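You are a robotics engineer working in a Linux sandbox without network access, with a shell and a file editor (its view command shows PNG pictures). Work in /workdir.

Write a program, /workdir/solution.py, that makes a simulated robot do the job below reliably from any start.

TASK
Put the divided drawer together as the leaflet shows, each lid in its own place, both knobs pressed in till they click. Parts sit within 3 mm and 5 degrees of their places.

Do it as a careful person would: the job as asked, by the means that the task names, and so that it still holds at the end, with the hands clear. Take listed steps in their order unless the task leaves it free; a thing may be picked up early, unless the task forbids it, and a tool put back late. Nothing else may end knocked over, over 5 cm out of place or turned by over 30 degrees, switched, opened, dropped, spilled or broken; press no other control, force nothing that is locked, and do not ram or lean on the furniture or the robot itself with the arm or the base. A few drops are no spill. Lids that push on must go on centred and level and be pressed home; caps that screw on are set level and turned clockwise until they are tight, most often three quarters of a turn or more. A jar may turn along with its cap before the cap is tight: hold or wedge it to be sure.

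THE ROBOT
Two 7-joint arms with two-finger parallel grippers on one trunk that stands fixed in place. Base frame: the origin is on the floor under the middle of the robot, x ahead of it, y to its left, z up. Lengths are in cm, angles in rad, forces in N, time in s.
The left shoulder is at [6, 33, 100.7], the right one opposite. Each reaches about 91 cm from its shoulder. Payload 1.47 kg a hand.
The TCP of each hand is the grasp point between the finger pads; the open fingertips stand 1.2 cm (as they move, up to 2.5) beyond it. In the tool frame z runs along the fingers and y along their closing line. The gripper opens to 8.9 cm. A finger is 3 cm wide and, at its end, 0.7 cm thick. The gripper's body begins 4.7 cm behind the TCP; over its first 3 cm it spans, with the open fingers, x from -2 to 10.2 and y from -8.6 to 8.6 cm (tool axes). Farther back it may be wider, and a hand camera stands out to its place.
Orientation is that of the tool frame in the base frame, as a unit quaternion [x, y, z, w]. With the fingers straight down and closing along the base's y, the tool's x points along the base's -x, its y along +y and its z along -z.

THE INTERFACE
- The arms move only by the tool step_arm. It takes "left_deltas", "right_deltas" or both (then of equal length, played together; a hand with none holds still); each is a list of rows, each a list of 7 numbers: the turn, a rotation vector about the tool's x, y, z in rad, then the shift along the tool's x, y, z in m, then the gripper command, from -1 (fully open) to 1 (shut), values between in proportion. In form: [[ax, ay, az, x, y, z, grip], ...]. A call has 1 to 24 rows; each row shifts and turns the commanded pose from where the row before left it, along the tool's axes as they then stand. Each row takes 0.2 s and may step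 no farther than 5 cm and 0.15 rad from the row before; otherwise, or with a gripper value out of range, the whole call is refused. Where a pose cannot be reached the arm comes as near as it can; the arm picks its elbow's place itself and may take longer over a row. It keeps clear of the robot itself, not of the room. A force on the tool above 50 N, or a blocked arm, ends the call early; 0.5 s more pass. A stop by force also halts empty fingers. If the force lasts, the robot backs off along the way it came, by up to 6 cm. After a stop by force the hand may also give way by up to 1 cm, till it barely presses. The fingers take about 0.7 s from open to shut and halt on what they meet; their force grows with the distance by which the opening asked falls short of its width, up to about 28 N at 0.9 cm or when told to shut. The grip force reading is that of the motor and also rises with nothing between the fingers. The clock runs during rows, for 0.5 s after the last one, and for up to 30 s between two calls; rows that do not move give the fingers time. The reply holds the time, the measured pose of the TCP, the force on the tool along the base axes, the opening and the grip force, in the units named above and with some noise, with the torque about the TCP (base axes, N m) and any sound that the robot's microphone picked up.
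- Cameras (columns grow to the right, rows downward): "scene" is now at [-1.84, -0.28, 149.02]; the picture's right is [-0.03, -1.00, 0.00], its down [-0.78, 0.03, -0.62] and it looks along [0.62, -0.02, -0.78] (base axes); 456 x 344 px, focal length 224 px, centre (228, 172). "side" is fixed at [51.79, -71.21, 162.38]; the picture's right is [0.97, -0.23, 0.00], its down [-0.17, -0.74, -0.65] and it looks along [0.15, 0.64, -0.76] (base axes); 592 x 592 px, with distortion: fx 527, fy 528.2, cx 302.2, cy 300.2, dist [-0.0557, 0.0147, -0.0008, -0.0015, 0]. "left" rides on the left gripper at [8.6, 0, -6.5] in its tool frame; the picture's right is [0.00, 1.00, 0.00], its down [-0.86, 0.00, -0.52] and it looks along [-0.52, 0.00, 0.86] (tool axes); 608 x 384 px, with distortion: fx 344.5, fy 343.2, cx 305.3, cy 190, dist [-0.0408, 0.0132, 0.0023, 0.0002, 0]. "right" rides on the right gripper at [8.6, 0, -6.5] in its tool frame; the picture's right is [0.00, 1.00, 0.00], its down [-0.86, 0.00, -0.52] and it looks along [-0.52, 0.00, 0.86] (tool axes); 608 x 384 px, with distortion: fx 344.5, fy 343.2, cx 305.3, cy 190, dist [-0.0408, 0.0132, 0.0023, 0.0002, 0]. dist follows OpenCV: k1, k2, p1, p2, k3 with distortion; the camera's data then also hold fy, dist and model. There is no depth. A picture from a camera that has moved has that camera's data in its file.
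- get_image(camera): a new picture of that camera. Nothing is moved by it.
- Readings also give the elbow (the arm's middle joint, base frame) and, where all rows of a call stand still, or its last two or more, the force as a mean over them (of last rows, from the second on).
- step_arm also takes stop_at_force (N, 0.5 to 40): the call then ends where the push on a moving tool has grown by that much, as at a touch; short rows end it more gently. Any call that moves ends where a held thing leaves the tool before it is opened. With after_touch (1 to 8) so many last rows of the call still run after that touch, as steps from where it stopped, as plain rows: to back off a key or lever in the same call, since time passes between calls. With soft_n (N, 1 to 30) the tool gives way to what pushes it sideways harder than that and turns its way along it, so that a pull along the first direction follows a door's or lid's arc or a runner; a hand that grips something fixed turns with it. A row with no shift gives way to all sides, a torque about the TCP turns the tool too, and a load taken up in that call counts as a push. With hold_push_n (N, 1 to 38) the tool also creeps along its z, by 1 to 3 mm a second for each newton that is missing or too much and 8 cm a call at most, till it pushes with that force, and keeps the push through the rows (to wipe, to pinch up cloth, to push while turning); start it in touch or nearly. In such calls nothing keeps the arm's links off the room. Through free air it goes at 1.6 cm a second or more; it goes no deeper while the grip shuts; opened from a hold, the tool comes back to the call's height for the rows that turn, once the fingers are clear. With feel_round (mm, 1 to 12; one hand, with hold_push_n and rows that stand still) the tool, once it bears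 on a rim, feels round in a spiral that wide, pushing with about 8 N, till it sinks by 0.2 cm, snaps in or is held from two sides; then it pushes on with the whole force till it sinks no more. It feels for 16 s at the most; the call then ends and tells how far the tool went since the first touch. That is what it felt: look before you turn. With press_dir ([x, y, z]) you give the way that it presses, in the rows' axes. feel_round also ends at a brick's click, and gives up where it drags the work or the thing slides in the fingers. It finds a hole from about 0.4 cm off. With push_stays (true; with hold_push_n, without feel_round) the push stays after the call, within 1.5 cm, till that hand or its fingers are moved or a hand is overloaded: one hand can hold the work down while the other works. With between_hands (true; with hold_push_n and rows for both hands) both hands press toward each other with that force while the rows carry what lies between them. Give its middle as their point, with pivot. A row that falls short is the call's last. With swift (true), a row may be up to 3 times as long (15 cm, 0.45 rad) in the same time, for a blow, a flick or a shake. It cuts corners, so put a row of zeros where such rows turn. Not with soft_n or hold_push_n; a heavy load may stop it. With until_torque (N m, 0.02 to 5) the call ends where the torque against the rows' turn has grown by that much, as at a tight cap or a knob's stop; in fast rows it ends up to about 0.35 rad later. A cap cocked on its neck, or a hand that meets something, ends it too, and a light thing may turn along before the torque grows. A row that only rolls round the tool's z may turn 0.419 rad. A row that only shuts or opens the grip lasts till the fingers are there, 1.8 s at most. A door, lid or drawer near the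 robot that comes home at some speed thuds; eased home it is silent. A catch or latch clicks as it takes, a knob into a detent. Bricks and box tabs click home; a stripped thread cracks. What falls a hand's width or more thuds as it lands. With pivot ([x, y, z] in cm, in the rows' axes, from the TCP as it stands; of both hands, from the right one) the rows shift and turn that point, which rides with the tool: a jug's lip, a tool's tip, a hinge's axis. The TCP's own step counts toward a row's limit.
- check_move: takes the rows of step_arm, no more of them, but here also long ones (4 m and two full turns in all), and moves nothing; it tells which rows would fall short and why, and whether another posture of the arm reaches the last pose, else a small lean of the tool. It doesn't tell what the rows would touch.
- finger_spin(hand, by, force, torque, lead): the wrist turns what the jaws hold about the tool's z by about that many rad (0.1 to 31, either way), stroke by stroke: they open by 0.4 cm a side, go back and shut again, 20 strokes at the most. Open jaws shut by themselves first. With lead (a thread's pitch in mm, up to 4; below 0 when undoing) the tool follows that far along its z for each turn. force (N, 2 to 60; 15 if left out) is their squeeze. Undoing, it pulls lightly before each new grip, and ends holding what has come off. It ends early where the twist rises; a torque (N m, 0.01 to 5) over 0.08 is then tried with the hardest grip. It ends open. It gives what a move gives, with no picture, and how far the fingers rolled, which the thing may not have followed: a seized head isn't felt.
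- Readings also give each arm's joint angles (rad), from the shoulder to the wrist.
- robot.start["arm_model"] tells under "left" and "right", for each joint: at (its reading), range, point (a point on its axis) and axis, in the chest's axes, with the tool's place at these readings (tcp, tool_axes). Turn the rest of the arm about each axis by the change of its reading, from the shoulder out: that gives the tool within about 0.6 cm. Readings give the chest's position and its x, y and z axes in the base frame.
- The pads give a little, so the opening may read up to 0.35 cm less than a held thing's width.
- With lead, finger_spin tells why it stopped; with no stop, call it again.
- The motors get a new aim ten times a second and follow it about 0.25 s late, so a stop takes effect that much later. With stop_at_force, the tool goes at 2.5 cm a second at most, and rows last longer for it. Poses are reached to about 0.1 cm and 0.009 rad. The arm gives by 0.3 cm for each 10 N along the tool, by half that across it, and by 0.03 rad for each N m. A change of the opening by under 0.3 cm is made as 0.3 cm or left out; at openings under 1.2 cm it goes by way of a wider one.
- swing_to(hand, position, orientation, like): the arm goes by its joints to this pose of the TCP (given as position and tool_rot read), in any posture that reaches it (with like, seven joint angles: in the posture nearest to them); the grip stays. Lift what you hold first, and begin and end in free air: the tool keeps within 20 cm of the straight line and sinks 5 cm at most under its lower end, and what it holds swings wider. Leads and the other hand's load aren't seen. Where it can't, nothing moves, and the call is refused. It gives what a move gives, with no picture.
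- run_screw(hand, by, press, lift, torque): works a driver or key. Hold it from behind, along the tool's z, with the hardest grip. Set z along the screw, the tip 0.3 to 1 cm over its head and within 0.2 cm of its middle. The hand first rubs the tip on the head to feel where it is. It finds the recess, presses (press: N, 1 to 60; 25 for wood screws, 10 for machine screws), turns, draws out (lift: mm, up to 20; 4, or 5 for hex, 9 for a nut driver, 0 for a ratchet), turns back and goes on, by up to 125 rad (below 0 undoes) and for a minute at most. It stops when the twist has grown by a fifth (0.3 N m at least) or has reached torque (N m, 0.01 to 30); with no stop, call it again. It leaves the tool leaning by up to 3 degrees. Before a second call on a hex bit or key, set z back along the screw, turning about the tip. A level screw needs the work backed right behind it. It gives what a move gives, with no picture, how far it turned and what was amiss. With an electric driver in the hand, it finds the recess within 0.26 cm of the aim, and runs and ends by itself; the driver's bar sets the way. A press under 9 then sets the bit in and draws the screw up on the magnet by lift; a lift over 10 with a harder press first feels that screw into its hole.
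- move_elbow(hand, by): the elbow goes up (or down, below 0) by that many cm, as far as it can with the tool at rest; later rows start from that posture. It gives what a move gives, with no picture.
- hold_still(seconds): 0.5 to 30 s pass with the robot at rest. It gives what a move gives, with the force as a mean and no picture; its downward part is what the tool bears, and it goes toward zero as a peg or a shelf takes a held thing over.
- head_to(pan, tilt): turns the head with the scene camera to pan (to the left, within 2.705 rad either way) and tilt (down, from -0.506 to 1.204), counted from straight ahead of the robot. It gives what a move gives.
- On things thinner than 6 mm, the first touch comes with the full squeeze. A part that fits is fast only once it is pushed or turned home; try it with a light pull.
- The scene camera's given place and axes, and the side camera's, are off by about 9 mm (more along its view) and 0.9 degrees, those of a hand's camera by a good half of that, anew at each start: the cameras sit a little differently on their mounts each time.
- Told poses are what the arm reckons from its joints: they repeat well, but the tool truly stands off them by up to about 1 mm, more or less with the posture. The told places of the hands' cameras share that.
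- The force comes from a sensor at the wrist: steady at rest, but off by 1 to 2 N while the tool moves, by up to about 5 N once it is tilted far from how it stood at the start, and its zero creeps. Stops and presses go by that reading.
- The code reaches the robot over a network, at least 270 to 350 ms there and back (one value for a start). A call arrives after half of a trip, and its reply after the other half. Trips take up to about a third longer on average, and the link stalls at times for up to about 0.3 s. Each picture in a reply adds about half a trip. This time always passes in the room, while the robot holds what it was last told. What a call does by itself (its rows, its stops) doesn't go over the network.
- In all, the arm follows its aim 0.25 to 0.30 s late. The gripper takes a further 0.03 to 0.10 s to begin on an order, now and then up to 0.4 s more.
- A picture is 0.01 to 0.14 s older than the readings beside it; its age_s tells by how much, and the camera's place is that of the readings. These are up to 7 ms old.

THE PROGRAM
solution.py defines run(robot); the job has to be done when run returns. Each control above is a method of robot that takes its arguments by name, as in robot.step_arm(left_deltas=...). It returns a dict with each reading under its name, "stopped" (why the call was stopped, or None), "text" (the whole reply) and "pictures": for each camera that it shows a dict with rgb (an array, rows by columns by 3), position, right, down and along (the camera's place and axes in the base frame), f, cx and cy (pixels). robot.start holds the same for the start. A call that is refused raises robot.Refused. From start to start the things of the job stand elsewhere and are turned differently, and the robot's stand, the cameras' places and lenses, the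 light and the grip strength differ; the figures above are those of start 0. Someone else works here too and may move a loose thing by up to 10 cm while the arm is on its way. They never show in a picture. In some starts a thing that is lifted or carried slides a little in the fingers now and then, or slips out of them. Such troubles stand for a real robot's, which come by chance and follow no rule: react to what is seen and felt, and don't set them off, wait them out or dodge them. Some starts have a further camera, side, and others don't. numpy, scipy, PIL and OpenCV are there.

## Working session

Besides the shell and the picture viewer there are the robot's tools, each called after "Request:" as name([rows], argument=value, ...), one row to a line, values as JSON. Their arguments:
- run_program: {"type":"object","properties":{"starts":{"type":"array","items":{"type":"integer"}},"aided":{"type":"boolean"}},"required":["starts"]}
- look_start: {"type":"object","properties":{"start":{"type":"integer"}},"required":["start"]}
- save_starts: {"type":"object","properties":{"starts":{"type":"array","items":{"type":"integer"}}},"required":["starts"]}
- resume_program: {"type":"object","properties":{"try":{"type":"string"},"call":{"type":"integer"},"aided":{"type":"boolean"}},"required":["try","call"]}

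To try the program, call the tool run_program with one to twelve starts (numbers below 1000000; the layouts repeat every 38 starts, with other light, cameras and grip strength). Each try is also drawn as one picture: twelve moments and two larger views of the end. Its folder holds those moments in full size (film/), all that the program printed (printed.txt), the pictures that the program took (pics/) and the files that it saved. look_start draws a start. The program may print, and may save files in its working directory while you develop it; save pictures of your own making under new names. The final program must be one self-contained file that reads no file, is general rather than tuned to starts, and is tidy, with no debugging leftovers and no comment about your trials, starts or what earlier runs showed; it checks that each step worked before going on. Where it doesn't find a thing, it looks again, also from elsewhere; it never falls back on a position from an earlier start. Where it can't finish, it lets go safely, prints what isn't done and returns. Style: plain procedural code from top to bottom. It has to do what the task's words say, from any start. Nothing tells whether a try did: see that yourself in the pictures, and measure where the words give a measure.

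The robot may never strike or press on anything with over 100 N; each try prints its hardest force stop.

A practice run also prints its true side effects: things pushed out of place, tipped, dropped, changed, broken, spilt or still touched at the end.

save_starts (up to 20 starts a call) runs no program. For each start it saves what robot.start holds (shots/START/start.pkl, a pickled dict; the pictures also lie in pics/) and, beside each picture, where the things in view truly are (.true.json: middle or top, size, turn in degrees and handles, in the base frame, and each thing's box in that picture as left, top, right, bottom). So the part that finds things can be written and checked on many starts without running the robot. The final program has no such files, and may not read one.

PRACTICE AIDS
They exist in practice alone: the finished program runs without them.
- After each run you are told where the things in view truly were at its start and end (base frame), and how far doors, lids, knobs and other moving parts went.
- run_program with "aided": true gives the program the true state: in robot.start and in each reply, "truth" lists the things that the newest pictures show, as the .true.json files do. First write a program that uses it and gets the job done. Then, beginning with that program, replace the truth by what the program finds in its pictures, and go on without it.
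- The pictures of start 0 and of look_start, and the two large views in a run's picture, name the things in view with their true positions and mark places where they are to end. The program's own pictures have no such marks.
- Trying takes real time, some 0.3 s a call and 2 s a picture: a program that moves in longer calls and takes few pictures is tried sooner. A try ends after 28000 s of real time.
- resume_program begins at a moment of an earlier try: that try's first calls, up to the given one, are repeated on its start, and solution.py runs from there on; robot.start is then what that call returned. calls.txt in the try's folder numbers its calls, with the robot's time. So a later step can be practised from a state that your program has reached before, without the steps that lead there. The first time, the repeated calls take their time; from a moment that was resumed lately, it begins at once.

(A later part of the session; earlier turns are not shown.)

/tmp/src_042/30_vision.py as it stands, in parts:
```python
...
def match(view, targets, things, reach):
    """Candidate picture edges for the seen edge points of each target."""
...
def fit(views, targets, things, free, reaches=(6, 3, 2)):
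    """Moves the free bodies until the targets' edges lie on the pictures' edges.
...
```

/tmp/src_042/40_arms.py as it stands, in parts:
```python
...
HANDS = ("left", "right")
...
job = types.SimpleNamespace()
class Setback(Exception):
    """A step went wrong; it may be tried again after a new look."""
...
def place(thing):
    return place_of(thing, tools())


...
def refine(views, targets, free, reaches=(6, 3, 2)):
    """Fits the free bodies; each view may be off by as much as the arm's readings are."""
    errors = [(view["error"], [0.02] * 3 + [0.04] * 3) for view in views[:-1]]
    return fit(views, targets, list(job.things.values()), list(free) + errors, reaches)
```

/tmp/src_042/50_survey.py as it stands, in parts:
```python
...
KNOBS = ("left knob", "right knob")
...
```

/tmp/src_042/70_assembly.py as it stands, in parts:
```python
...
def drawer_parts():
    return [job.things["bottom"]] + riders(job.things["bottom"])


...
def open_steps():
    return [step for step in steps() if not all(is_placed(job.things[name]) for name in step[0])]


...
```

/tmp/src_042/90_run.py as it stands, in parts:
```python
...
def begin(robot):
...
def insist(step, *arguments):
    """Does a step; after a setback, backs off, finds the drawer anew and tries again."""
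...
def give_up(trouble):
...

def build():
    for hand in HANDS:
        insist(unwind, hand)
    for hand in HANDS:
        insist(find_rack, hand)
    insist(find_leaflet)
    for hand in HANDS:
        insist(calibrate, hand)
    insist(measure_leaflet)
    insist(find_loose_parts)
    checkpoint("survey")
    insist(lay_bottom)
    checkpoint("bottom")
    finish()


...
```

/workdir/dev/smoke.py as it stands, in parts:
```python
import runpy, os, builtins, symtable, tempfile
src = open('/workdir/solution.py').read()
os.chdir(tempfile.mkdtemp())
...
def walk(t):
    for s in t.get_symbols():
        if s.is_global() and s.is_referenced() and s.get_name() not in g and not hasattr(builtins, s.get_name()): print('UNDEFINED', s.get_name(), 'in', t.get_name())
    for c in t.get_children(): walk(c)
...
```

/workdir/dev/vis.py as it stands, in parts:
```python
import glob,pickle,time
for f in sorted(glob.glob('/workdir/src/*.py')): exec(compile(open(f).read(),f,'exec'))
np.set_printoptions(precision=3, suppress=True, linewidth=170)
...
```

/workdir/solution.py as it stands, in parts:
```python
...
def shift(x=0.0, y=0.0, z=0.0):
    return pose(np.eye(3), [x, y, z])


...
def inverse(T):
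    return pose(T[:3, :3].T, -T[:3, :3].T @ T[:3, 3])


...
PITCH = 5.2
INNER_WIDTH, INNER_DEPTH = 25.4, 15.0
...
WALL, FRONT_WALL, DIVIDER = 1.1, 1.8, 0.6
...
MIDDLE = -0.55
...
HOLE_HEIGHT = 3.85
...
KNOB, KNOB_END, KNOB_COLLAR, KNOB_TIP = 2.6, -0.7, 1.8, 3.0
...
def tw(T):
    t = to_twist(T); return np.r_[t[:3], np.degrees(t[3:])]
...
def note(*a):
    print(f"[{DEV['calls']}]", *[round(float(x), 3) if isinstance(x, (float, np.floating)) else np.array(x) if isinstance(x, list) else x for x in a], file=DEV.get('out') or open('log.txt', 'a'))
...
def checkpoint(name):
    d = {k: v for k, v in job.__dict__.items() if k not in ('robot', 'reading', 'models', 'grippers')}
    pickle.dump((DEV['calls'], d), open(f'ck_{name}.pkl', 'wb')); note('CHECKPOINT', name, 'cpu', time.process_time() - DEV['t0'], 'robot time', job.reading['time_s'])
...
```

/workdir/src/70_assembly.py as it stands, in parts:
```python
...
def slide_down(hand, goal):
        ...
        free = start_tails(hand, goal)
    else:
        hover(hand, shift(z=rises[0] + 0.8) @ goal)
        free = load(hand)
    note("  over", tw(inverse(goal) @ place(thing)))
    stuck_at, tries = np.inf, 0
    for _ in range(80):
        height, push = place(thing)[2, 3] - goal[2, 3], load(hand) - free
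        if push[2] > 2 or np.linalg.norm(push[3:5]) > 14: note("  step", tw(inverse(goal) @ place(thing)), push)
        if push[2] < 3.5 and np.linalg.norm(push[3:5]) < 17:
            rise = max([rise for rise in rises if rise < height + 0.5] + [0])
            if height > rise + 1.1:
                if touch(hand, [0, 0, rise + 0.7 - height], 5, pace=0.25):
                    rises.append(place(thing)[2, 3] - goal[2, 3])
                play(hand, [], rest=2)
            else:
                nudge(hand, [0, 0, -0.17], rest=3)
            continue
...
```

```bash
cd /workdir; cat src/30_vision.py src/50_survey.py | head -c 29900
```

```text
# ---------------------------------------------------------------- fitting models to pictures
# A body is a dict: its pose T in its parent's frame (a body, a hand's name or None) and a model.

CAMERA_MOUNT = pose(np.array([[0, 1, 0], [-0.8557, 0, -0.5175], [-0.5175, 0, 0.8557]]).T, [8.6, 0, -6.5])


def body(name, model, T, parent=None):
    return dict(name=name, model=model, T=T, parent=parent)


def chain(thing):
    """The thing and the bodies that it rides on, and the hand (or None) that they all hang on."""
    links = []
    while isinstance(thing, dict):
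        links.append(thing)
        thing = thing["parent"]
    return links, thing


def place_of(thing, hands=None):
    links, hand = chain(thing)
    T = hands[hand] if hand else np.eye(4)
    for link in reversed(links):
        T = T @ link["T"]
    return T


def make_view(picture, mount, hands, hand=None, hiding=()):
    """A picture made ready for fitting. `mount` is the correction of its camera's told pose."""
    axes = np.array([picture["right"], picture["down"], picture["along"]], float).T
    told = pose(Rotation.from_matrix(axes).as_matrix(), picture["position"])
    smooth = cv2.GaussianBlur(picture["rgb"].astype(np.float32), (0, 0), 0.8)
    grey = smooth.mean(2, keepdims=True)
    colour = np.concatenate([grey, smooth[..., :1] - smooth[..., 2:], smooth[..., 1:2] - grey], 2)
    colour[..., 1] *= 0.6
    slopes = [cv2.Sobel(colour, cv2.CV_32F, *order, ksize=3, scale=1 / 8) for order in ((1, 0), (0, 1))]
    noise = np.median(np.linalg.norm(slopes[0], axis=2))
    return dict(rgb=picture["rgb"], slopes=slopes, noise=max(noise, 0.5), told=told, hand=hand, hands=hands,
                mount=mount, error=dict(body("error", None, np.eye(4)), rest=np.eye(4)), hiding=list(hiding),
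                focal=np.array([picture["f"], picture.get("fy", picture["f"])]),
                centre=np.array([picture["cx"], picture["cy"]]) - 0.5,
                dist=np.array(picture.get("dist", np.zeros(5)), float))


def camera_of(view):
    return view["told"] @ view["error"]["T"] @ view["mount"]["T"]


def seen_place(view, thing):
    """The thing's pose in the camera's frame. What the camera's own hand holds shares its error."""
    if view["hand"] and chain(thing)[1] == view["hand"]:
        return inverse(view["told"] @ view["mount"]["T"]) @ place_of(thing, view["hands"])
    return inverse(camera_of(view)) @ place_of(thing, view["hands"])


def project(view, points):
    """Pixels of points given in the camera's frame."""
    xy = np.clip(points[..., :2] / np.maximum(points[..., 2:], 0.5), -1.6, 1.6)
    x, y = xy[..., 0], xy[..., 1]
    k1, k2, p1, p2, k3 = view["dist"]
    r2 = x * x + y * y
    gain = 1 + r2 * (k1 + r2 * (k2 + r2 * k3))
    bent = np.stack([x * gain + 2 * p1 * x * y + p2 * (r2 + 2 * x * x),
                     y * gain + p1 * (r2 + 2 * y * y) + 2 * p2 * x * y], -1)
    return bent * view["focal"] + view["centre"]


def in_picture(view, pixels, margin=3):
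    height, width = view["rgb"].shape[:2]
    return ((pixels >= margin) & (pixels <= [width - 1 - margin, height - 1 - margin])).all(-1)


def sample(image, pixels):
    flat = pixels.reshape(-1, 2).astype(np.float32)
    flat = np.r_[flat, np.zeros((-len(flat) % 1024, 2), np.float32)].reshape(-1, 1024, 2)
    values = cv2.remap(image, flat, None, cv2.INTER_LINEAR).reshape(-1, *image.shape[2:])
    return values[:pixels.size // 2].reshape(pixels.shape[:-1] + image.shape[2:])


def crosses(faces, eye, points):
    """Whether the line from each point to the eye runs through one of the convex pieces."""
    near = (faces[..., :3] @ points.T + faces[..., 3:] + 0.004).astype(np.float32)
    far = (faces[..., :3] @ eye + faces[..., 3] + 0.004).astype(np.float32)[..., None]
    share = near / np.where(near == far, 1e-9, near - far)
    enters = np.where(near > 0, np.where(far > 0, 2, share), 0).max(1)
    leaves = np.where((near <= 0) & (far > 0), share, 1).min(1)
    return (enters < leaves).any(0)


def hidden(view, points, things):
    """Which points (camera frame) lie behind any of the things."""
    result = np.zeros(len(points), bool)
    for thing in list(things) + view["hiding"]:
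        model, back = thing["model"], inverse(seen_place(view, thing))
        local = apply(back, points)
        bounds = np.c_[np.r_[np.eye(3), -np.eye(3)], np.r_[-model["high"], model["low"]] - 0.01]
        open_ = np.flatnonzero(~result & crosses(bounds[None], back[:3, 3], local))
        if len(open_):
            result[open_] = crosses(model["faces"], back[:3, 3], local[open_])
    return result


def edge_points(view, thing, things, step=4.0):
    """The thing's edge points that the camera sees, about `step` pixels apart: indices, pixels, normals."""
    model, T = thing["model"], seen_place(view, thing)
    points = apply(T, model["points"])
    pixels = project(view, points)
    rounded = "normals" in model
    if rounded:
        normals, rays = model["normals"] @ T[:3, :3].T, points / np.linalg.norm(points, axis=1, keepdims=True)
    tangents = np.cross(normals, rays) if rounded else model["tangents"] @ T[:3, :3].T
    along = project(view, points + 0.02 * tangents) - pixels
    scale = np.linalg.norm(along, axis=1) / 0.02
    if rounded:
        chosen = np.abs((normals * rays).sum(1)) < 0.07
    else:
        chosen = np.arange(len(points)) % np.clip(np.round(step / (0.22 * scale + 1e-6)), 1, 6) == 0
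    index = np.flatnonzero(chosen & (points[:, 2] > 2) & in_picture(view, pixels)
                           & (scale * points[:, 2] > 0.2 * view["focal"][0]))
    index = index[~hidden(view, points[index], things)]
    return index, pixels[index], along[index][:, ::-1] * [1, -1] / (0.02 * scale[index, None])


def edge_strength(view, pixels, normals):
    """The picture's slope across edges with the given normals, less what runs the wrong way."""
    gx, gy = (sample(slope, pixels) for slope in view["slopes"])
    across = np.linalg.norm(gx * normals[..., :1] + gy * normals[..., 1:], axis=-1)
    lengthwise = np.linalg.norm(gx * normals[..., 1:] - gy * normals[..., :1], axis=-1)
    return across, lengthwise


def find_edges(view, pixels, normals, reach):
    """The three likeliest edges on each normal: offsets in pixels, and weights from 0 to 1."""
    offsets = np.arange(-np.ceil(reach) - 1, np.ceil(reach) + 1.1, 1.0)
    beside = normals[:, None, None, ::-1] * [1, -1] * np.array([-1.0, 0.0, 1.0])[:, None]
    spots = pixels[:, None, None] + normals[:, None, None] * offsets[:, None, None] + beside
    across, lengthwise = (a.mean(2) for a in edge_strength(view, spots, normals[:, None, None]))
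    left, middle, right = across[:, :-2], across[:, 1:-1], across[:, 2:]
    peak = (middle > left) & (middle >= right) & (middle > 1.5 * lengthwise[:, 1:-1])
    over = np.maximum(middle / view["noise"] - 2.0, 0)
    weight = peak * over ** 2 / (over ** 2 + 16)
    exact = offsets[1:-1] + 0.5 * (right - left) / np.maximum(2 * middle - left - right, 1e-6) * peak
    best = np.argsort(-weight * np.exp(-0.5 * (exact / reach) ** 2), 1)[:, :3]
    return np.take_along_axis(exact, best, 1), np.take_along_axis(weight, best, 1)


def match(view, targets, things, reach):
    """Candidate picture edges for the seen edge points of each target."""
    seen = [(thing, *edge_points(view, thing, things)) for thing in targets]
    seen = [entry for entry in seen if len(entry[1])]
    if not seen:
        return []
    all_pixels, all_normals = (np.vstack([entry[k] for entry in seen]) for k in (2, 3))
    matches = []
    for thing, index, pixels, normals in seen:
        gap = all_pixels[None].astype(np.float32) - pixels[:, None].astype(np.float32)
        across = np.abs(gap[..., 0] * normals[:, :1] + gap[..., 1] * normals[:, 1:])
        lengthwise = np.abs(gap[..., 0] * normals[:, 1:] - gap[..., 1] * normals[:, :1])
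        crowded = ((across > 0.8) & (across < 3.5) & (lengthwise < 4) & (np.abs(normals @ all_normals.T) > 0.9)).any(1)
        offsets, weights = find_edges(view, pixels, normals, reach)
        edges = thing["model"]["edges"][index]
        trust = np.where(crowded, 0.15, 1.0) / np.sqrt(1 + np.bincount(edges)[edges] / 4)
        matches.append(dict(view=view, thing=thing, index=index, normals=normals, trust=trust, weights=weights,
                            found=(pixels * normals).sum(1)[:, None] + offsets))
    return matches


def match_rows(entry, columns):
    """A match's misses in pixels, and how they change with the twists of the bodies in `columns`."""
    view, thing, normals = entry["view"], entry["thing"], entry["normals"]
    points = apply(seen_place(view, thing), thing["model"]["points"][entry["index"]])
    misses = entry["found"] - (project(view, points) * normals).sum(1)[:, None]
    pull = np.c_[normals, -(normals * points[:, :2]).sum(1) / points[:, 2]] * view["focal"][0] / points[:, 2:]
    links, hand = chain(thing)
    movers = [(link, seen_place(view, link), 1) for link in links] + [(view["mount"], np.eye(4), -1)]
    if not (hand and hand == view["hand"]):
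        movers.append((view["error"], inverse(view["mount"]["T"]), -1))
    rows = np.zeros((len(points), 6 * len(columns)))
    for mover, T, sign in movers:
        if id(mover) in columns:
            local = pull @ T[:3, :3]
            k = 6 * columns[id(mover)]
            rows[:, k:k + 6] = sign * np.c_[local, np.cross(apply(inverse(T), points), local)]
    return misses, rows


def fit(views, targets, things, free, reaches=(6, 3, 2)):
    """Moves the free bodies until the targets' edges lie on the pictures' edges.

    `free` lists (body, spread): how far it may be off along and about its own axes (cm, degrees).
    Each target is left with "seen", the number of its edge points in sight, "support", the share of them
    that were found, and "detail", that share with short edges counting as much as long ones.
    """
    columns = {id(mover): k for k, (mover, _) in enumerate(free)}
    priors = [mover.get("rest", mover["T"]).copy() for mover, _ in free]
    stiffness = np.concatenate([np.maximum(np.r_[s[:3], np.radians(s[3:])], 1e-5) ** -2.0 for _, s in free])
    for reach in reaches:
        matches = [entry for view in views for entry in match(view, targets, things, reach + 1)]
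        for width in np.geomspace(0.6 * reach, max(0.25 * reach, 0.6), 4):
            normal = np.diag(stiffness)
            gradient = -stiffness * np.concatenate([to_twist(inverse(prior) @ mover["T"])
                                                    for prior, (mover, _) in zip(priors, free)])
            for entry in matches:
                misses, rows = match_rows(entry, columns)
                likely = entry["weights"] * np.exp(-0.5 * (misses / width) ** 2)
                weights = likely / (likely.sum(1, keepdims=True) + 0.15) * entry["trust"][:, None] / 0.5 ** 2
                normal += rows.T @ (rows * weights.sum(1)[:, None])
                gradient += rows.T @ (weights * misses).sum(1)
            for (mover, _), twist in zip(free, np.linalg.solve(normal, gradient).reshape(-1, 6)):
                mover["T"] = mover["T"] @ from_twist(twist)
    for thing in targets:
        own = [entry for entry in matches if entry["thing"] is thing]
        thing["seen"], thing["support"], thing["detail"] = 0, 0.0, 0.0
        if own:
            hits = np.concatenate([((np.abs(match_rows(entry, {})[0]) < 1.2) & (entry["weights"] > 0.1)).any(1) for entry in own])
            edges = np.concatenate([thing["model"]["edges"][entry["index"]] for entry in own])
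            thing["seen"], thing["support"] = len(hits), hits.mean()
            thing["detail"] = np.average(hits, weights=1 / np.bincount(edges)[edges])
    spreads = np.sqrt(np.diag(np.linalg.inv(normal))).reshape(-1, 6)
    for (mover, _), spread in zip(free, spreads):
        mover["spread"] = np.r_[spread[:3], np.degrees(spread[3:])]
    return matches


# ---------------------------------------------------------------- searching pictures

def grid(xs, ys, z, step):
    x, y = np.meshgrid(np.arange(xs[0], xs[1] + 0.01, step), np.arange(ys[0], ys[1] + 0.01, step))
    return np.c_[x.ravel(), y.ravel(), np.full(x.size, z)]


def around(point, radius, z, step):
    return grid((point[0] - radius, point[0] + radius), (point[1] - radius, point[1] + radius), z, step)


def pixels_of(view, points):
    return project(view, apply(inverse(camera_of(view)), points))


def wood_mask(view, pale=2.5):
    """What is warmer in colour than the grey mat, or `pale` times as bright."""
    smooth = cv2.GaussianBlur(view["rgb"].astype(np.float32), (0, 0), 1.2) + 8
    red, warmth = smooth[..., 0], np.log(smooth[..., 0] / smooth[..., 2])
    warm = warmth > np.percentile(warmth[::4, ::4], 15) + 0.15
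    return (warm | (red > min(235, pale * np.median(red[~warm])))).astype(np.float32)


def covered_mask(view, things):
    """What the given things, the fingers and the picture's border hide."""
    mask = np.zeros(view["rgb"].shape[:2], np.float32)
    for thing in list(things) + view["hiding"]:
        T = seen_place(view, thing)
        for piece in thing["model"]["pieces"]:
            corners = apply(T, piece)
            if corners[:, 2].min() > 0.5:
                cv2.fillConvexPoly(mask, cv2.convexHull(np.round(project(view, corners)).astype(np.int32)), 1.0)
    return cv2.dilate(mask, np.ones((3, 3), np.uint8))


def face_outline(model, T=np.eye(4), count=12):
    """Points and tangents round the top of the model's bounds, as it stands at T, and points on that face."""
    corners = apply(T, np.vstack(model["pieces"][:model.get("main")]))
    low, high = corners.min(0), corners.max(0)
    middle, half = np.r_[(low[:2] + high[:2]) / 2, high[2]], (high - low) / 2 * [1, 1, 0]
    points, tangents = [], []
    for along, across in ((0, 1), (1, 0)):
        shares = np.linspace(-0.85, 0.85, int(np.clip(count * half[along] / half.max(), 3, count)))
        for sign in (-1, 1):
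            points.append(middle + np.outer(shares, np.eye(3)[along] * half) + sign * np.eye(3)[across] * half)
            tangents.append(np.tile(np.eye(3)[along], (len(shares), 1)))
    inset = np.maximum(half - 0.7, 0)
    return np.vstack(points), np.vstack(tangents), middle + inset * [[0, 0, 0], [1, 1, 0], [-1, -1, 0], [1, -1, 0], [-1, 1, 0]]


def search(view, outlines, spots, yaws, known=(), count=1, apart=3.0):
    """The best poses, as (score from 0 to 1, pose), of wooden faces laid at each spot at each yaw."""
    points, tangents, inside = (np.vstack(part) for part in zip(*outlines))
    seen = 1 - covered_mask(view, known)
    bare = seen * (1 - wood_mask(view, 1.3))
    found = []
    spots = spots[in_picture(view, pixels_of(view, spots), -20)]
    for yaw in yaws:
        T, left = turn(z=yaw), spots
        for point in apply(T, inside):
            left = left[sample(bare, pixels_of(view, left + point)) < 0.9] if len(left) else left
        left = left[sample(seen, pixels_of(view, left[:, None] + apply(T, points))).mean(1) > 0.55] if len(left) else left
        if not len(left):
            continue
        pixels = pixels_of(view, left[:, None] + apply(T, points))
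        along = pixels_of(view, left[:, None] + apply(T, points + 0.1 * tangents)) - pixels
        along /= np.linalg.norm(along, axis=2, keepdims=True) + 1e-9
        across, lengthwise = edge_strength(view, pixels, along[..., ::-1] * [1, -1])
        weights = sample(seen, pixels)
        scores = (np.clip((across - lengthwise) / (5 * view["noise"]), 0, 1) * weights).sum(1) / (
            0.8 * weights.sum(1) + 0.2 * len(points))
        found += [(scores[k], shift(*left[k]) @ T) for k in np.argsort(-scores)[:60 * count]]
    best = []
    for score, T in sorted(found, key=lambda entry: -entry[0]):
        if len(best) < count and all(distance(T, other) > apart for _, other in best):
            best.append((score, T))
    return best


# ---------------------------------------------------------------- finding things

RACKS = dict(left=(6.9, [("left side", -9.5, 0), ("long divider 1", -5, 0), ("long divider 2", -0.5, 0),
                         ("back", 4, 180), ("front", 9, 0)]),
             right=(6.05, [("right side", 9, 0)] + [(f"short divider {k + 1}", 4.5 - 4.5 * k, 0) for k in range(4)]))
RACK_FLOOR = 0.6
KNOBS = ("left knob", "right knob")
LID_COLOURS = {"walnut lid": (0.45, 0.7), "maple lid": (0.05, 1.7), "cherry lid": (1.4, 1.0)}
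ON_TABLE = [1.0, 1.0, 0.03, 0.1, 0.1, 5.0]


def make_models():
    models = {"bottom": bottom_model(), "left side": side_model(-1), "right side": side_model(1),
              "back": back_model(), "front": front_model(), "lid": lid_model(), "knob": knob_model(),
              "long divider": divider_model(26.1, COLUMNS, True), "short divider": divider_model(15.7, ROWS, False),
              "holder": holder_model(), "leaflet": leaflet_model(), "underside": lid_model(True)}
    models["lid"]["main"] = models["holder"]["main"] = 1
    return models


def model_for(name):
    return next(model for kind, model in job.models.items() if kind in name)


def add(name, T, parent=None, model=None):
    job.things[name] = body(name, model or model_for(name), T, parent)
    return job.things[name]


def riders(thing):
    return [other for other in job.things.values() if other["parent"] is thing]


def others(*things):
    return [other for other in job.things.values() if all(other is not thing for thing in things)]


def thickness(model):
    return model["high"][1] - model["low"][1]


def rack_outlines(boards):
    return [(points, tangents, inside[:1]) for points, tangents, inside in
            (face_outline(board["model"], board["T"], 7) for board in boards)]


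def find_rack(hand):
    """Finds the rack on the hand's side by the tops of its boards, in a view that shows them whole."""
    half, slots = RACKS[hand]
    rack = add(hand + " rack", np.eye(4), model=rack_model([(y, thickness(model_for(name))) for name, y, _ in slots], half))
    boards = [add(name, shift(0, y, RACK_FLOOR) @ turn(z=yaw), rack) for name, y, yaw in slots]
    for x, y in ((60, 32), (72, 32), (45, 32), (62, 50), (62, 15)):
        target = np.array([x, np.sign(SHOULDERS[hand][1]) * y, TABLE])
        for _ in range(3):
            rack["T"] = np.eye(4)
            spots = np.vstack([around(target, 26, TABLE + error, 0.3) for error in (-1.3, 0, 1.3)])
            found = [(view, *best) for view in look_at(hand, target, 46, lean=4)
                     for best in search(view, rack_outlines(boards), spots, np.arange(-6, 7, 1.5))]
            note("rack", hand, target, *[(f[1], tw(f[2])) for f in found])
            if not found or found[0][1] < 0.6:
                break
            view, score, rack["T"] = found[0]
            if (np.abs(rack["T"][:2, 3] - target[:2]) < [4, 10]).all() and score > 0.7:
                refine([view], boards, [(rack, [1, 1, 1, 0.5, 0.5, 2])], (5, 3))
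                note("  fitted", tw(rack["T"]), [board["support"] for board in boards])
                return
            target = np.r_[rack["T"][:2, 3], TABLE]
    raise Setback(f"the {hand} rack was not found")


def find_leaflet():
    """The leaflet stands behind the racks, where the arms have to keep clear of it."""
    middle = np.mean([job.things[hand + " rack"]["T"][:3, 3] for hand in HANDS], 0)
    model = job.models["leaflet"]
    if job.busy:
        park(job.busy)
    outline = (model["points"][::12], model["tangents"][::12], np.zeros((0, 3)))
    spots = grid(middle[0] + np.array([6, 32]), middle[1] + np.array([-22, 22]), TABLE, 0.5)
    for pan, tilt in ((0, 0.75), (0.15, 0.6), (-0.15, 0.85)):
        job.reading = job.robot.head_to(pan=pan, tilt=tilt)
        picture = job.robot.get_image(camera="scene")["pictures"]["scene"]
        view = make_view(picture, body("mount", None, np.eye(4)), tools())
        for _, T in search(view, [outline], spots, np.arange(-24, 25, 3), count=3):
            leaflet = body("leaflet", model, T)
            fit([view], [leaflet], [leaflet], [(leaflet, [1, 1, 1, 0.5, 0.5, 2])], (4, 3))
            note("leaflet", _, tw(leaflet["T"]), leaflet["support"])
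            if leaflet["support"] > 0.5:
                add("leaflet", leaflet["T"])
                return
    raise Setback("the leaflet was not found")


def measure_leaflet():
    """A hand's camera places the leaflet's foot more truly than the head's."""
    leaflet = job.things["leaflet"]
    foot, model = level(leaflet["T"], TABLE), leaflet["model"]
    low = np.flatnonzero(model["points"][:, 2] < 9)[::6]
    outline = (model["points"][low], model["tangents"][low], np.zeros((0, 3)))
    for view in look_at(nearer_hand(foot[:3, 3]), apply(foot, [-3, 0, 0]), 44):
        for score, T in search(view, [outline], around(foot[:3, 3], 5, TABLE, 0.2), heading(foot) + np.arange(-3, 3.1, 0.75)):
            note("leaflet foot", score, tw(inverse(leaflet["T"]) @ T))
            if score > 0.75:
                leaflet["T"] = T


def calibrate_with(hand, views, view):
    """Adds a view of the hand's rack to those that its camera's mount is fitted to, if it agrees with them."""
    mount, rack = job.mounts[hand], job.things[hand + " rack"]
    boards, tries = riders(rack), []
    spots, yaws = around(rack["T"][:3, 3], 2.4, rack["T"][2, 3], 0.12), heading(rack["T"]) + np.arange(-1.5, 2, 1)
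    for _, T in [(0, rack["T"])] + search(view, rack_outlines(boards), spots, yaws, count=4, apart=0.4):
        view["error"]["T"] = inverse(view["told"]) @ rack["T"] @ inverse(T) @ view["told"]
        fit([view], boards, boards, [(view["error"], [1.0] * 6)], (6, 4, 3))
        tries.append((np.mean([board["support"] for board in boards]), view["error"]["T"]))
    view["support"], view["error"]["T"] = max(tries, key=lambda entry: entry[0])
    note("cal", hand, [t[0] for t in tries], tw(view["error"]["T"]))
    if view["support"] > max([0.6] + [0.82 * other["support"] for other in views]):
        views.append(view)
        rack["rest"] = shift(*rack["T"][:2, 3], TABLE) @ turn(z=heading(rack["T"]))
        free = [(mount, [0.5] * 6), (rack, [2, 2, 0.05, 0.05, 0.05, 2])]
        fit(views, boards, boards, free + [(view["error"], [0.03] * 6) for view in views], (3, 2))


def calibrate(hand):
    """Finds how the camera truly sits on the hand, from views of its rack from several sides."""
    target, views = apply(job.things[hand + " rack"]["T"], [0, 0, 3]), []
    for away, yaw, lean, aside in ((30, 0, 0, 0), (28, 75, -15, 0), (26, 0, -20, 12), (27, -75, -15, 0), (27, 10, 15, -12),
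                                   (28, -10, 5, 12), (26, 45, -5, -4), (32, -20, -10, 0)):
        for view in look_at(hand, target + [0, aside, 0], away, bearing(hand, target) + yaw, lean):
            calibrate_with(hand, views, view)
        if len(views) == 6:
            break
    note("mount", hand, tw(job.mounts[hand]["T"]), job.mounts[hand]["spread"], tw(job.things[hand + " rack"]["T"]))
    note("  errors", np.abs([tw(view["error"]["T"]) for view in views]).max(0))
    if len(views) < 3:
        raise Setback(f"the {hand} camera could not be calibrated")
    del job.mounts[hand]["rest"]


def surroundings(view, thing):
    """The pixels of a ring on the table round the thing, as far as they are in sight."""
    low, high = thing["model"]["low"] - 1.5, thing["model"]["high"] + 1.5
    ring = grid((low[0], high[0]), (low[1], high[1]), 0, 0.4)
    ring = ring[((ring[:, :2] < low[:2] + 0.7) | (ring[:, :2] > high[:2] - 0.7)).any(1)]
    pixels = pixels_of(view, apply(thing["T"], ring))
    return pixels[sample(1 - covered_mask(view, others(thing)), pixels) > 0.5]


def lid_colour(view, lid, mat):
    """How red and how light the lid is against the mat's pixels."""
    plate = pixels_of(view, apply(lid["T"], box((-1.8, 1.8), (-1.8, 0, 1.8), [LID_TOP])))
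    red, green, _ = np.median(sample(view["rgb"], plate), 0) / np.median(sample(view["rgb"], mat), 0)
    return np.array([2.5 * (red - green), green])


def spot_things(view, kind, centre, radius, but=None):
    """Things of a kind that lie on the mat near `centre`, besides those already known; the best first."""
    model, found = model_for(kind), []
    yaws = dict(lid=np.arange(0, 90, 7.5), bottom=np.arange(-90, 90, 2.0), holder=np.arange(-6, 7, 3.0))[kind]
    spots = around(centre, radius, TABLE, 0.25)
    for score, T in search(view, [face_outline(model)], spots, yaws, others(but), 4 if kind == "lid" else 2):
        thing = body(kind, model, T)
        if score > 0.55:
            fit([view], [thing], [thing] + others(but), [(thing, ON_TABLE)], (5, 3, 2))
            ring = surroundings(view, thing)
            mat = ring[sample(wood_mask(view), ring) < 0.5] if len(ring) else ring
            note("spot", kind, round(score, 2), tw(thing["T"]), round(thing["support"], 2), thing["seen"], len(mat), len(ring))
            bare = 0.65 if thing["support"] < 0.75 or kind == "lid" and score < 0.85 else 0.2
            if score > 0.7 and thing["support"] > 0.6 and len(mat) > bare * len(ring) + 10:
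                thing["colour"] = lid_colour(view, thing, mat)
                found.append(thing)
    return found


def spot_loose(view, centre, radius):
    """Adds the bottom, the knobs' holder and the lids that the view shows and that are not yet known."""
    for kind in ("bottom", "holder"):
        if kind not in job.things:
            job.things.update({kind: thing for thing in spot_things(view, kind, centre, radius)[:1]})
    for lid in spot_things(view, "lid", centre, radius) if len(lids()) < 3 else []:
        job.things[f"lid {len(lids())}"] = lid


def lids():
    return [thing for name, thing in job.things.items() if "lid" in name]


def name_lids():
    """Gives the three woods to the lids that match them best."""
    found = [job.things.pop(name) for name in list(job.things) if "lid" in name]
    note("colours", *[lid["colour"] for lid in found])
    best = min(itertools.permutations(found, 3), key=lambda order: sum(
        np.sum((lid["colour"] - colour) ** 2) for lid, colour in zip(order, LID_COLOURS.values())))
    for lid, name in zip(best, LID_COLOURS):
        lid["name"], job.things[name] = name, lid


def nearer_hand(point):
    return min(HANDS, key=lambda hand: np.linalg.norm(np.asarray(point) - SHOULDERS[hand]) + 20 * bool(held_by(hand)))


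def table_views():
    """Looks over the table, a part at a time: yields each view and the point that it is aimed at."""
    left, right = (job.things[hand + " rack"]["T"][:3, 3] for hand in HANDS)
    middle = (left + right) / 2
    targets = [right + [-10, 0, 0], right + [2, -18, 0], right + [2, 16, 0], middle + [-2, 0, 0], middle + [-12, 8, 0],
               middle + [10, 6, 0], left + [-12, 0, 0], left + [0, 16, 0], right + [14, 0, 0]]
    for away, yaw in ((42, 0), (34, 50)):
        for target in targets:
            hand = nearer_hand(target)
            for view in look_at(hand, target, away, yaw):
                yield view, target


def find_loose_parts():
    for view, target in table_views():
        spot_loose(view, target, 22)
        if "bottom" in job.things and "holder" in job.things and len(lids()) >= 3:
            for name, y in zip(KNOBS, (2.6, -2.6)):
                add(name, shift(-1.94, y, 2.74) @ turn(y=-6), job.things["holder"])
            return name_lids()
    raise Setback("the bottom, the knobs' holder or a lid was not found")
```

```bash
cd /workdir; cat runs/0{32,37,40}_*/log.txt | grep SETBACK | sed 's/^\[[0-9]*\] //' | sed 's/[0-9]//g' | cut -c1-90 | sort | uniq -c | sort -rn | head -40; cat runs/0{32,37,40}_*/log.txt | grep "squeeze 0 " | awk '{print $4}' | sort -n | tr '\n' ' '; grep -h "squeeze" runs/037_start434/log.txt; grep -n '"spread"\|before\b' src/*.py | cut -c1-150; python3 -m pyflakes --version
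```

```text
     12 SETBACK the right arm was stopped: the held thing left the tool
      8 SETBACK the left arm was stopped: the held thing left the tool
      7 SETBACK the right arm was stopped: stopped in row  (right hand): the held thing left the t
      7 SETBACK the maple lid is not where it was
      7 SETBACK the fingers met something at the maple lid
      6 SETBACK the short divider  is not where it was
      6 SETBACK the left arm was stopped: stopped in row  (left hand): the held thing left the too
      5 SETBACK the back was not found
      4 SETBACK the walnut lid does not go into its cell
      3 SETBACK the front does not sit in its place
      2 SETBACK the back is not where it was
      1 SETBACK the walnut lid is not where it was
      1 SETBACK the right side is not where it was
      1 SETBACK the right arm does not get there
      1 SETBACK the long divider  is not where it was
      1 SETBACK the long divider  has turned in the fingers
      1 SETBACK the fingers met something at the short divider 
      1 SETBACK the drawer does not slide back
      1 SETBACK the back does not come free
4.36 4.37 4.37 4.37 4.39 4.39 4.39 4.39 4.39 4.39 4.39 4.39 4.39 4.39 4.39 4.39 4.39 4.39 4.39 4.39 4.4 4.4 4.4 4.4 4.4 4.4 4.4 4.4 4.4 4.4 4.4 4.4 4.4 4.4 4.4 4.4 4.4 4.4 4.4 4.4 4.4 4.4 4.4 4.4 4.4 4.41 4.41 4.41 4.41 4.41 4.41 4.41 4.41 4.41 4.41 4.41 4.41 4.41 4.41 4.42 4.42 4.44 [773]   squeeze 5.1 5.13 1.0 [-2.58 -0.33  0.11] [None, None]
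[775]   squeeze 4.6 4.69 1.1 [-3.53 -0.21  0.38] [None, None, None, None]
[777]   squeeze 0 4.4 28.0 [-3.52 -0.24  0.4 ] [None, None, None, None, 'snap', None]
[817]   squeeze 5.1 5.13 1.1 [-2.18 -0.54 -0.26] [None, None]
[819]   squeeze 4.6 4.69 1.3 [-3.43 -0.41  0.45] [None, None, None, None]
[821]   squeeze 0 4.4 27.9 [-2.83 -0.31  0.55] [None, None, None, None, 'snap', None]
src/10_geometry.py:5:the drawer. The joints are then closed by touch, and each is checked before the next step.
src/30_vision.py:221:        mover["spread"] = np.r_[spread[:3], np.degrees(spread[3:])]
src/50_survey.py:133:    note("mount", hand, tw(job.mounts[hand]["T"]), job.mounts[hand]["spread"], tw(job.things[hand + " rack"]["T"]))
src/60_handling.py:168:    before = place(thing)
src/60_handling.py:176:    note("take", thing["name"], hand, tw(inverse(before) @ place(thing)), thing["support"], thing["detail"], thing["seen"])
src/65_recovery.py:276:    before = place(thing)
src/65_recovery.py:278:    note("  seen", tw(inverse(before) @ place(thing)), thing["support"])
src/70_assembly.py:110:    before = [part["T"] for part in drawer_parts() + [thing]]
src/70_assembly.py:113:    note("  sight", drawer_support(), tw(inverse(before[0]) @ drawer_parts()[0]["T"]), "held", tw(inverse(before[-1]) @ thing["
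python3.13: No module named pyflakes
```

```bash
cd /workdir; grep -H "SETBACK" runs/0{32,37}_*/log.txt | cut -c6-130; grep -H "SETBACK" runs/040_*/log.txt | grep -v "left the t\|maple" | cut -c6-130
```

```text
032_start320/log.txt:[508] SETBACK the short divider 3 is not where it was
032_start401/log.txt:[605] SETBACK the walnut lid is not where it was
032_start403/log.txt:[505] SETBACK the right arm was stopped: stopped in row 5 (right hand): the held thing left the tool; th
032_start403/log.txt:[618] SETBACK the right arm was stopped: stopped in row 8 (right hand): the held thing left the tool; th
032_start404/log.txt:[287] SETBACK the left arm was stopped: stopped in row 11 (left hand): the held thing left the tool; the
032_start404/log.txt:[499] SETBACK the right arm was stopped: stopped in row 15 (right hand): the held thing left the tool; t
032_start404/log.txt:[518] SETBACK the fingers met something at the short divider 3
032_start405/log.txt:[656] SETBACK the drawer does not slide back
032_start412/log.txt:[226] SETBACK the front does not sit in its place
032_start412/log.txt:[278] SETBACK the front does not sit in its place
032_start412/log.txt:[347] SETBACK the front does not sit in its place
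032_start417/log.txt:[380] SETBACK the right arm was stopped: stopped in row 13 (right hand): the held thing left the tool; t
037_start421/log.txt:[343] SETBACK the short divider 1 is not where it was
037_start423/log.txt:[456] SETBACK the short divider 2 is not where it was
037_start434/log.txt:[513] SETBACK the short divider 3 is not where it was
037_start437/log.txt:[246] SETBACK the left arm was stopped: stopped in row 4 (left hand): the held thing left the tool; the 
037_start437/log.txt:[264] SETBACK the back was not found
037_start437/log.txt:[281] SETBACK the back was not found
037_start437/log.txt:[298] SETBACK the back was not found
037_start437/log.txt:[316] SETBACK the back was not found
037_start437/log.txt:[333] SETBACK the back was not found
037_start437/log.txt:[390] SETBACK the back is not where it was
037_start437/log.txt:[404] SETBACK the back is not where it was
037_start451/log.txt:[448] SETBACK the short divider 2 is not where it was
037_start451/log.txt:[704] SETBACK the walnut lid does not go into its cell
037_start451/log.txt:[738] SETBACK the walnut lid does not go into its cell
037_start451/log.txt:[772] SETBACK the walnut lid does not go into its cell
037_start451/log.txt:[806] SETBACK the walnut lid does not go into its cell
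037_start454/log.txt:[107] SETBACK the left arm was stopped: stopped in row 4 (left hand): the held thing left the tool; the 
037_start454/log.txt:[486] SETBACK the short divider 2 is not where it was
040_start422/log.txt:[455] SETBACK the long divider 1 has turned in the fingers
040_start422/log.txt:[523] SETBACK the long divider 2 is not where it was
040_start427/log.txt:[188] SETBACK the right side is not where it was
040_start430/log.txt:[756] SETBACK the right arm does not get there
040_start431/log.txt:[173] SETBACK the back does not come free
```

```bash
cd /workdir; python3 - <<'E'
s=open('src/90_run.py').read()
i=s.index('def build():')
s=s[:i]+'''def survey():
    """Finds the racks, the leaflet and the loose parts, and calibrates the hands' cameras."""
    for hand in HANDS:
        insist(unwind, hand)
    for hand in HANDS:
        insist(find_rack, hand)
    insist(find_leaflet)
    for hand in HANDS:
        insist(calibrate, hand)
    insist(measure_leaflet)
    insist(find_loose_parts)
    checkpoint("survey")


def add_boards_and_lids():
    """Does the first open step till none is left; a side that is knocked off the bottom opens its step again."""
    checkpoint("bottom")
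    for _ in range(20):
        if not open_steps():
            return
        insist(put_next)
        checkpoint(f"s{len(drawer_parts()) - 2}")
    raise Setback("the sides do not stay on the bottom")


def add_knobs():
    face = MIDDLE - INNER_DEPTH / 2 - FRONT_WALL
    homes = [shift(face - KNOB_COLLAR, y, HOLE_HEIGHT) for y in (PITCH, -PITCH)]
    insist(push_drawer_back, 6)
    for _ in KNOBS:
        knob = insist(put_in, KNOBS, homes, ["front"])
        insist(press_knob, knob)
        knob["clicked"] = True
        checkpoint(f"s{len(drawer_parts()) - 2}")


def run(robot):
    begin(robot)
    try:
        survey()
        insist(lay_bottom)
        add_boards_and_lids()
        add_knobs()
        insist(back_off)
        print("The drawer is put together.")
    except (Setback, robot.Refused) as trouble:
        give_up(trouble)
'''
open('src/90_run.py','w').write(s)

def rep(f,a,b):
    s=open(f).read(); assert s.count(a)==1,(f,a,s.count(a)); open(f,'w').write(s.replace(a,b))
rep('src/30_vision.py','''    spreads = np.sqrt(np.diag(np.linalg.inv(normal))).reshape(-1, 6)
    for (mover, _), spread in zip(free, spreads):
        mover["spread"] = np.r_[spread[:3], np.degrees(spread[3:])]
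    return matches
''','')
rep('src/50_survey.py',' job.mounts[hand]["spread"],','')
rep('src/40_arms.py','    return fit(views, targets, list(job.things.values())','    fit(views, targets, list(job.things.values())')
rep('src/60_handling.py','    before = place(thing)\n','    before = place(thing)  #dev\n')
rep('src/65_recovery.py','    before = place(thing)\n','    before = place(thing)  #dev\n')
rep('src/70_assembly.py','    before = [part["T"] for part in drawer_parts() + [thing]]\n','    before = [part["T"] for part in drawer_parts() + [thing]]  #dev\n')
rep('src/70_assembly.py','note("  step", tw(inverse(goal) @ place(thing)), push)\n','note("  step", tw(inverse(goal) @ place(thing)), push)  #dev\n')
E
grep -n "= fit(\|= refine(\|(fit(\|(refine(" src/*.py
cat > dev/final.py <<'E'
import glob, re, ast, sys, builtins
text = ''.join(open(f).read() for f in sorted(glob.glob('/workdir/src/*.py')))
lines = [l for l in text.split('\n') if not re.match(r'\s*(note|checkpoint)\(', l) and not l.endswith('#dev')]
text = re.sub(r'\n{4,}', '\n\n\n', '\n'.join(lines)).rstrip() + '\n'
tree = ast.parse(text)
open(sys.argv[1] if sys.argv[1:] else '/workdir/solution.py', 'w').write(text)
top = {}
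for n in tree.body:
    if isinstance(n, (ast.FunctionDef, ast.ClassDef)): assert n.name not in top, n.name; top[n.name] = n
    elif isinstance(n, (ast.Import, ast.ImportFrom)): top.update({(a.asname or a.name).split('.')[0]: n for a in n.names})
    else: top.update({x.id: n for x in ast.walk(n) if isinstance(x, ast.Name) and isinstance(x.ctx, ast.Store)})
loads = {x.id for x in ast.walk(tree) if isinstance(x, ast.Name) and isinstance(x.ctx, ast.Load)}
print('unused globals', [k for k in top if k not in loads])
for f in [n for n in tree.body if isinstance(n, ast.FunctionDef)]:
    stored = {x.id for x in ast.walk(f) if isinstance(x, ast.Name) and isinstance(x.ctx, ast.Store)} | {a.arg for x in ast.walk(f) if isinstance(x, ast.arguments) for a in x.args + [x.vararg, x.kwarg] if a} | {x.name for x in ast.walk(f) if isinstance(x, (ast.FunctionDef, ast.ExceptHandler)) and x is not f and x.name}
    used = {x.id for x in ast.walk(f) if isinstance(x, ast.Name) and isinstance(x.ctx, ast.Load)}
    if stored - used - {'_'}: print('unused in', f.name, stored - used - {'_'})
    if used - stored - set(top) - set(dir(builtins)): print('UNDEFINED in', f.name, used - stored - set(top) - set(dir(builtins)))
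    if stored & set(top): print('shadows in', f.name, stored & set(top))
print(len(text.split('\n')), 'lines; longest', max(map(len, lines)), '; over 125:', sum(len(l) > 125 for l in lines), '; over 120:', sum(len(l) > 120 for l in lines))
E
python3 dev/final.py /tmp/final.py; awk 'length>125 {print FNR": "$0}' /tmp/final.py; grep -n "#" /tmp/final.py
```

```text
unused globals ['run']
shadows in rotation {'k'}
shadows in solid {'around'}
shadows in round_piece {'around'}
shadows in fingertip {'opening'}
shadows in gripper_model {'opening'}
shadows in match {'k', 'gap'}
shadows in match_rows {'k'}
shadows in fit {'k'}
shadows in search {'k'}
shadows in line {'k'}
UNDEFINED in move {'pace', 'rest'}
UNDEFINED in nudge {'pace', 'rest'}
shadows in fit_in_hand {'play'}
shadows in fresh_edges {'k'}
shadows in stroke_kernel {'k'}
shadows in likely_poses {'k', 'steps'}
shadows in spot_knob {'steps'}
shadows in steps {'k'}
2422 lines; longest 136 ; over 125: 11 ; over 120: 31
521:             hits = np.concatenate([((np.abs(match_rows(entry, {})[0]) < 1.2) & (entry["weights"] > 0.1)).any(1) for entry in own])
574:     return np.vstack(points), np.vstack(tangents), middle + inset * [[0, 0, 0], [1, 1, 0], [-1, -1, 0], [1, -1, 0], [-1, 1, 0]]
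787:     return all(gap(gripper_at(opening(hand)), T, leaflet) > 1 and (not thing or gap(thing["model"], T @ thing["T"], leaflet) > 1)
994:         for score, T in search(view, [outline], around(foot[:3, 3], 5, TABLE, 0.2), heading(foot) + np.arange(-3, 3.1, 0.75)):
1314:     return "lid" not in thing["name"] or min(lids(), key=lambda lid: np.linalg.norm(lid["colour"] - found["colour"])) is thing
1549:     kinds = [(axis, np.insert(signs, axis, 0)) for axis in np.flatnonzero(half > 1) for signs in itertools.product((-1, 1), repeat=2)]
1556:         pixels = project(view, points.reshape(-1, 3) @ turned.transpose(0, 2, 1) + centres[:, None]).reshape(-1, *points.shape[:2], 2)
1658:         standing = [level(T, z) for z in (TABLE, TABLE + RACK_FLOOR) if abs(T[2, 3] - z) < 0.25 and angle_between(T, level(T, z)) < 2.5]
1694:             grasps.append((4 + abs(tilt) / 8 + abs(along - handy) / 4 + 1.5 / depth, lying @ pinch(2 * half[2], tips, yaw, tilt)))
1926:         copies = [body(side["name"], side["model"], side["T"] @ shift(x), side["parent"]) for x in np.arange(-1.5, 1.6, 0.25)]
2087:     sides = sorted((job.things[name] for name in SIDES), key=lambda side: -abs(apply(side["T"], [thing["home"][0, 3], 0, 0])[1]))
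17:# ---------------------------------------------------------------- poses
85:# ---------------------------------------------------------------- solids made of convex pieces
146:# ---------------------------------------------------------------- the parts
147:# A board's frame has x along it, y across it and z up from the middle of its foot. The drawer's
148:# frame is the bottom's: x from the front to the back, y to the left, z up from the table.
307:# ---------------------------------------------------------------- fitting models to pictures
308:# A body is a dict: its pose T in its parent's frame (a body, a hand's name or None) and a model.
527:# ---------------------------------------------------------------- searching pictures
606:# ---------------------------------------------------------------- the arms
853:# ---------------------------------------------------------------- looking
898:# ---------------------------------------------------------------- finding things
1113:# ---------------------------------------------------------------- taking and carrying
1331:# ---------------------------------------------------------------- step 1: the bottom
1507:# ---------------------------------------------------------------- finding what has fallen
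1508:# A fallen part may lie any way on anything. A guess at how it lies is a row of six numbers:
1509:# x, y, the height of its lowest corner over the table, and its yaw, pitch and roll.
1665:# ---------------------------------------------------------------- taking up what has fallen
1854:# ---------------------------------------------------------------- measuring the drawer
1855:# A part that is in the drawer rides on the bottom, and has its "home" in the bottom's frame.
1994:# ---------------------------------------------------------------- closing the joints
2241:# ---------------------------------------------------------------- putting the parts in
2314:# ---------------------------------------------------------------- the job
```

```bash
cd /workdir; awk 'length>120 && length<=125 {print FNR": "$0}' /tmp/final.py
```

```text
163: KNOB_PROFILE = np.array([(KNOB_END, 0.9), (-0.58, 1.15), (-0.35, KNOB / 2), (0.37, KNOB / 2), (0.93, 0.72), (1.15, 0.68),
588:         left = left[sample(seen, pixels_of(view, left[:, None] + apply(T, points))).mean(1) > 0.55] if len(left) else left
947:     rack = add(hand + " rack", np.eye(4), model=rack_model([(y, thickness(model_for(name))) for name, y, _ in slots], half))
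1019:     for away, yaw, lean, aside in ((30, 0, 0, 0), (28, 75, -15, 0), (26, 0, -20, 12), (27, -75, -15, 0), (27, 10, 15, -12),
1152:                 for tilt in (6, 12, 20, 28) for lean in (0, 15, 30, -15) for yaw in (0, 180) for depth in (1.1, 0.7, 0.4)]
1167:         spare = min(reach_left(hand, shift(z=z) @ T @ grasp) for T, z in ((here, 0), (here, 3), (goal, 0), (goal, rise)))
1320:     hand = job.busy if job.busy in free_hands() and np.linalg.norm(last - SHOULDERS[job.busy]) < 75 else nearer_hand(last)
1357:             if (corners[:, 0].min() > holder - 7 and right - 24 < corners[:, 1].min() and corners[:, 1].max() < left + 20.5
1530:             spread = np.max([cv2.dilate(edges, stroke_kernel(c, s, k)) * (1 - k / (reach + 1)) for k in range(reach)], 0)
1586:             steps = pace * random.standard_t(3, guesses.shape) * [3, 0.6, 1, 2, 5, 14] * (random.random(guesses.shape) < 0.4)
1699:     """The easiest (hand, grasp) to take the thing at the pose T, or None. A little chance keeps tries from repeating."""
1736:         if poses[-1][0, 3] > nearest and all(gap(model, T, rest) > margin for T in poses) and plan_rescue(thing, poses[-1]):
1737:             for stroke, path, spots in ((shove, [shift(*(-0.7 * way)) @ here] + poses, contacts), (drag, poses, on_top)):
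1758:     meetings = [shift(job.things["holder"]["T"][0, 3] + x, -side * y, TABLE + 21) @ turn(z=side * yaw) @ turn(x=side * 45)
1766:             options.append((cost + 2 * max(0, 6 - min(reach_left(giver, T @ hold), reach_left(taker, T @ grasp))), T, grasp))
1890:     return [(bottom, [0.5, 0.5, 0.15, 0.15, 0.15, 1.5])] + [(part, [0.12, 0.12, 0.02, 0.15, 0.05, 0.4]) for part in parts]
2254:         yield [name], [shift(MIDDLE, y, FLOOR + DIVIDER_HEIGHT - LID_PLUG) @ turn(z=yaw) for yaw in range(0, 360, 90)], SIDES
2259:     homes = [home for home in homes if all(distance(home, part["home"]) > 1 for part in drawer_parts() if is_placed(part))]
2261:     things = [thing for thing in things if thing.get("astray") or thing.get("missing") or thing["parent"] is None] or things
2368:     left = [name for name, thing in job.things.items() if name not in ("bottom", "holder", "leaflet") and "rack" not in name
```

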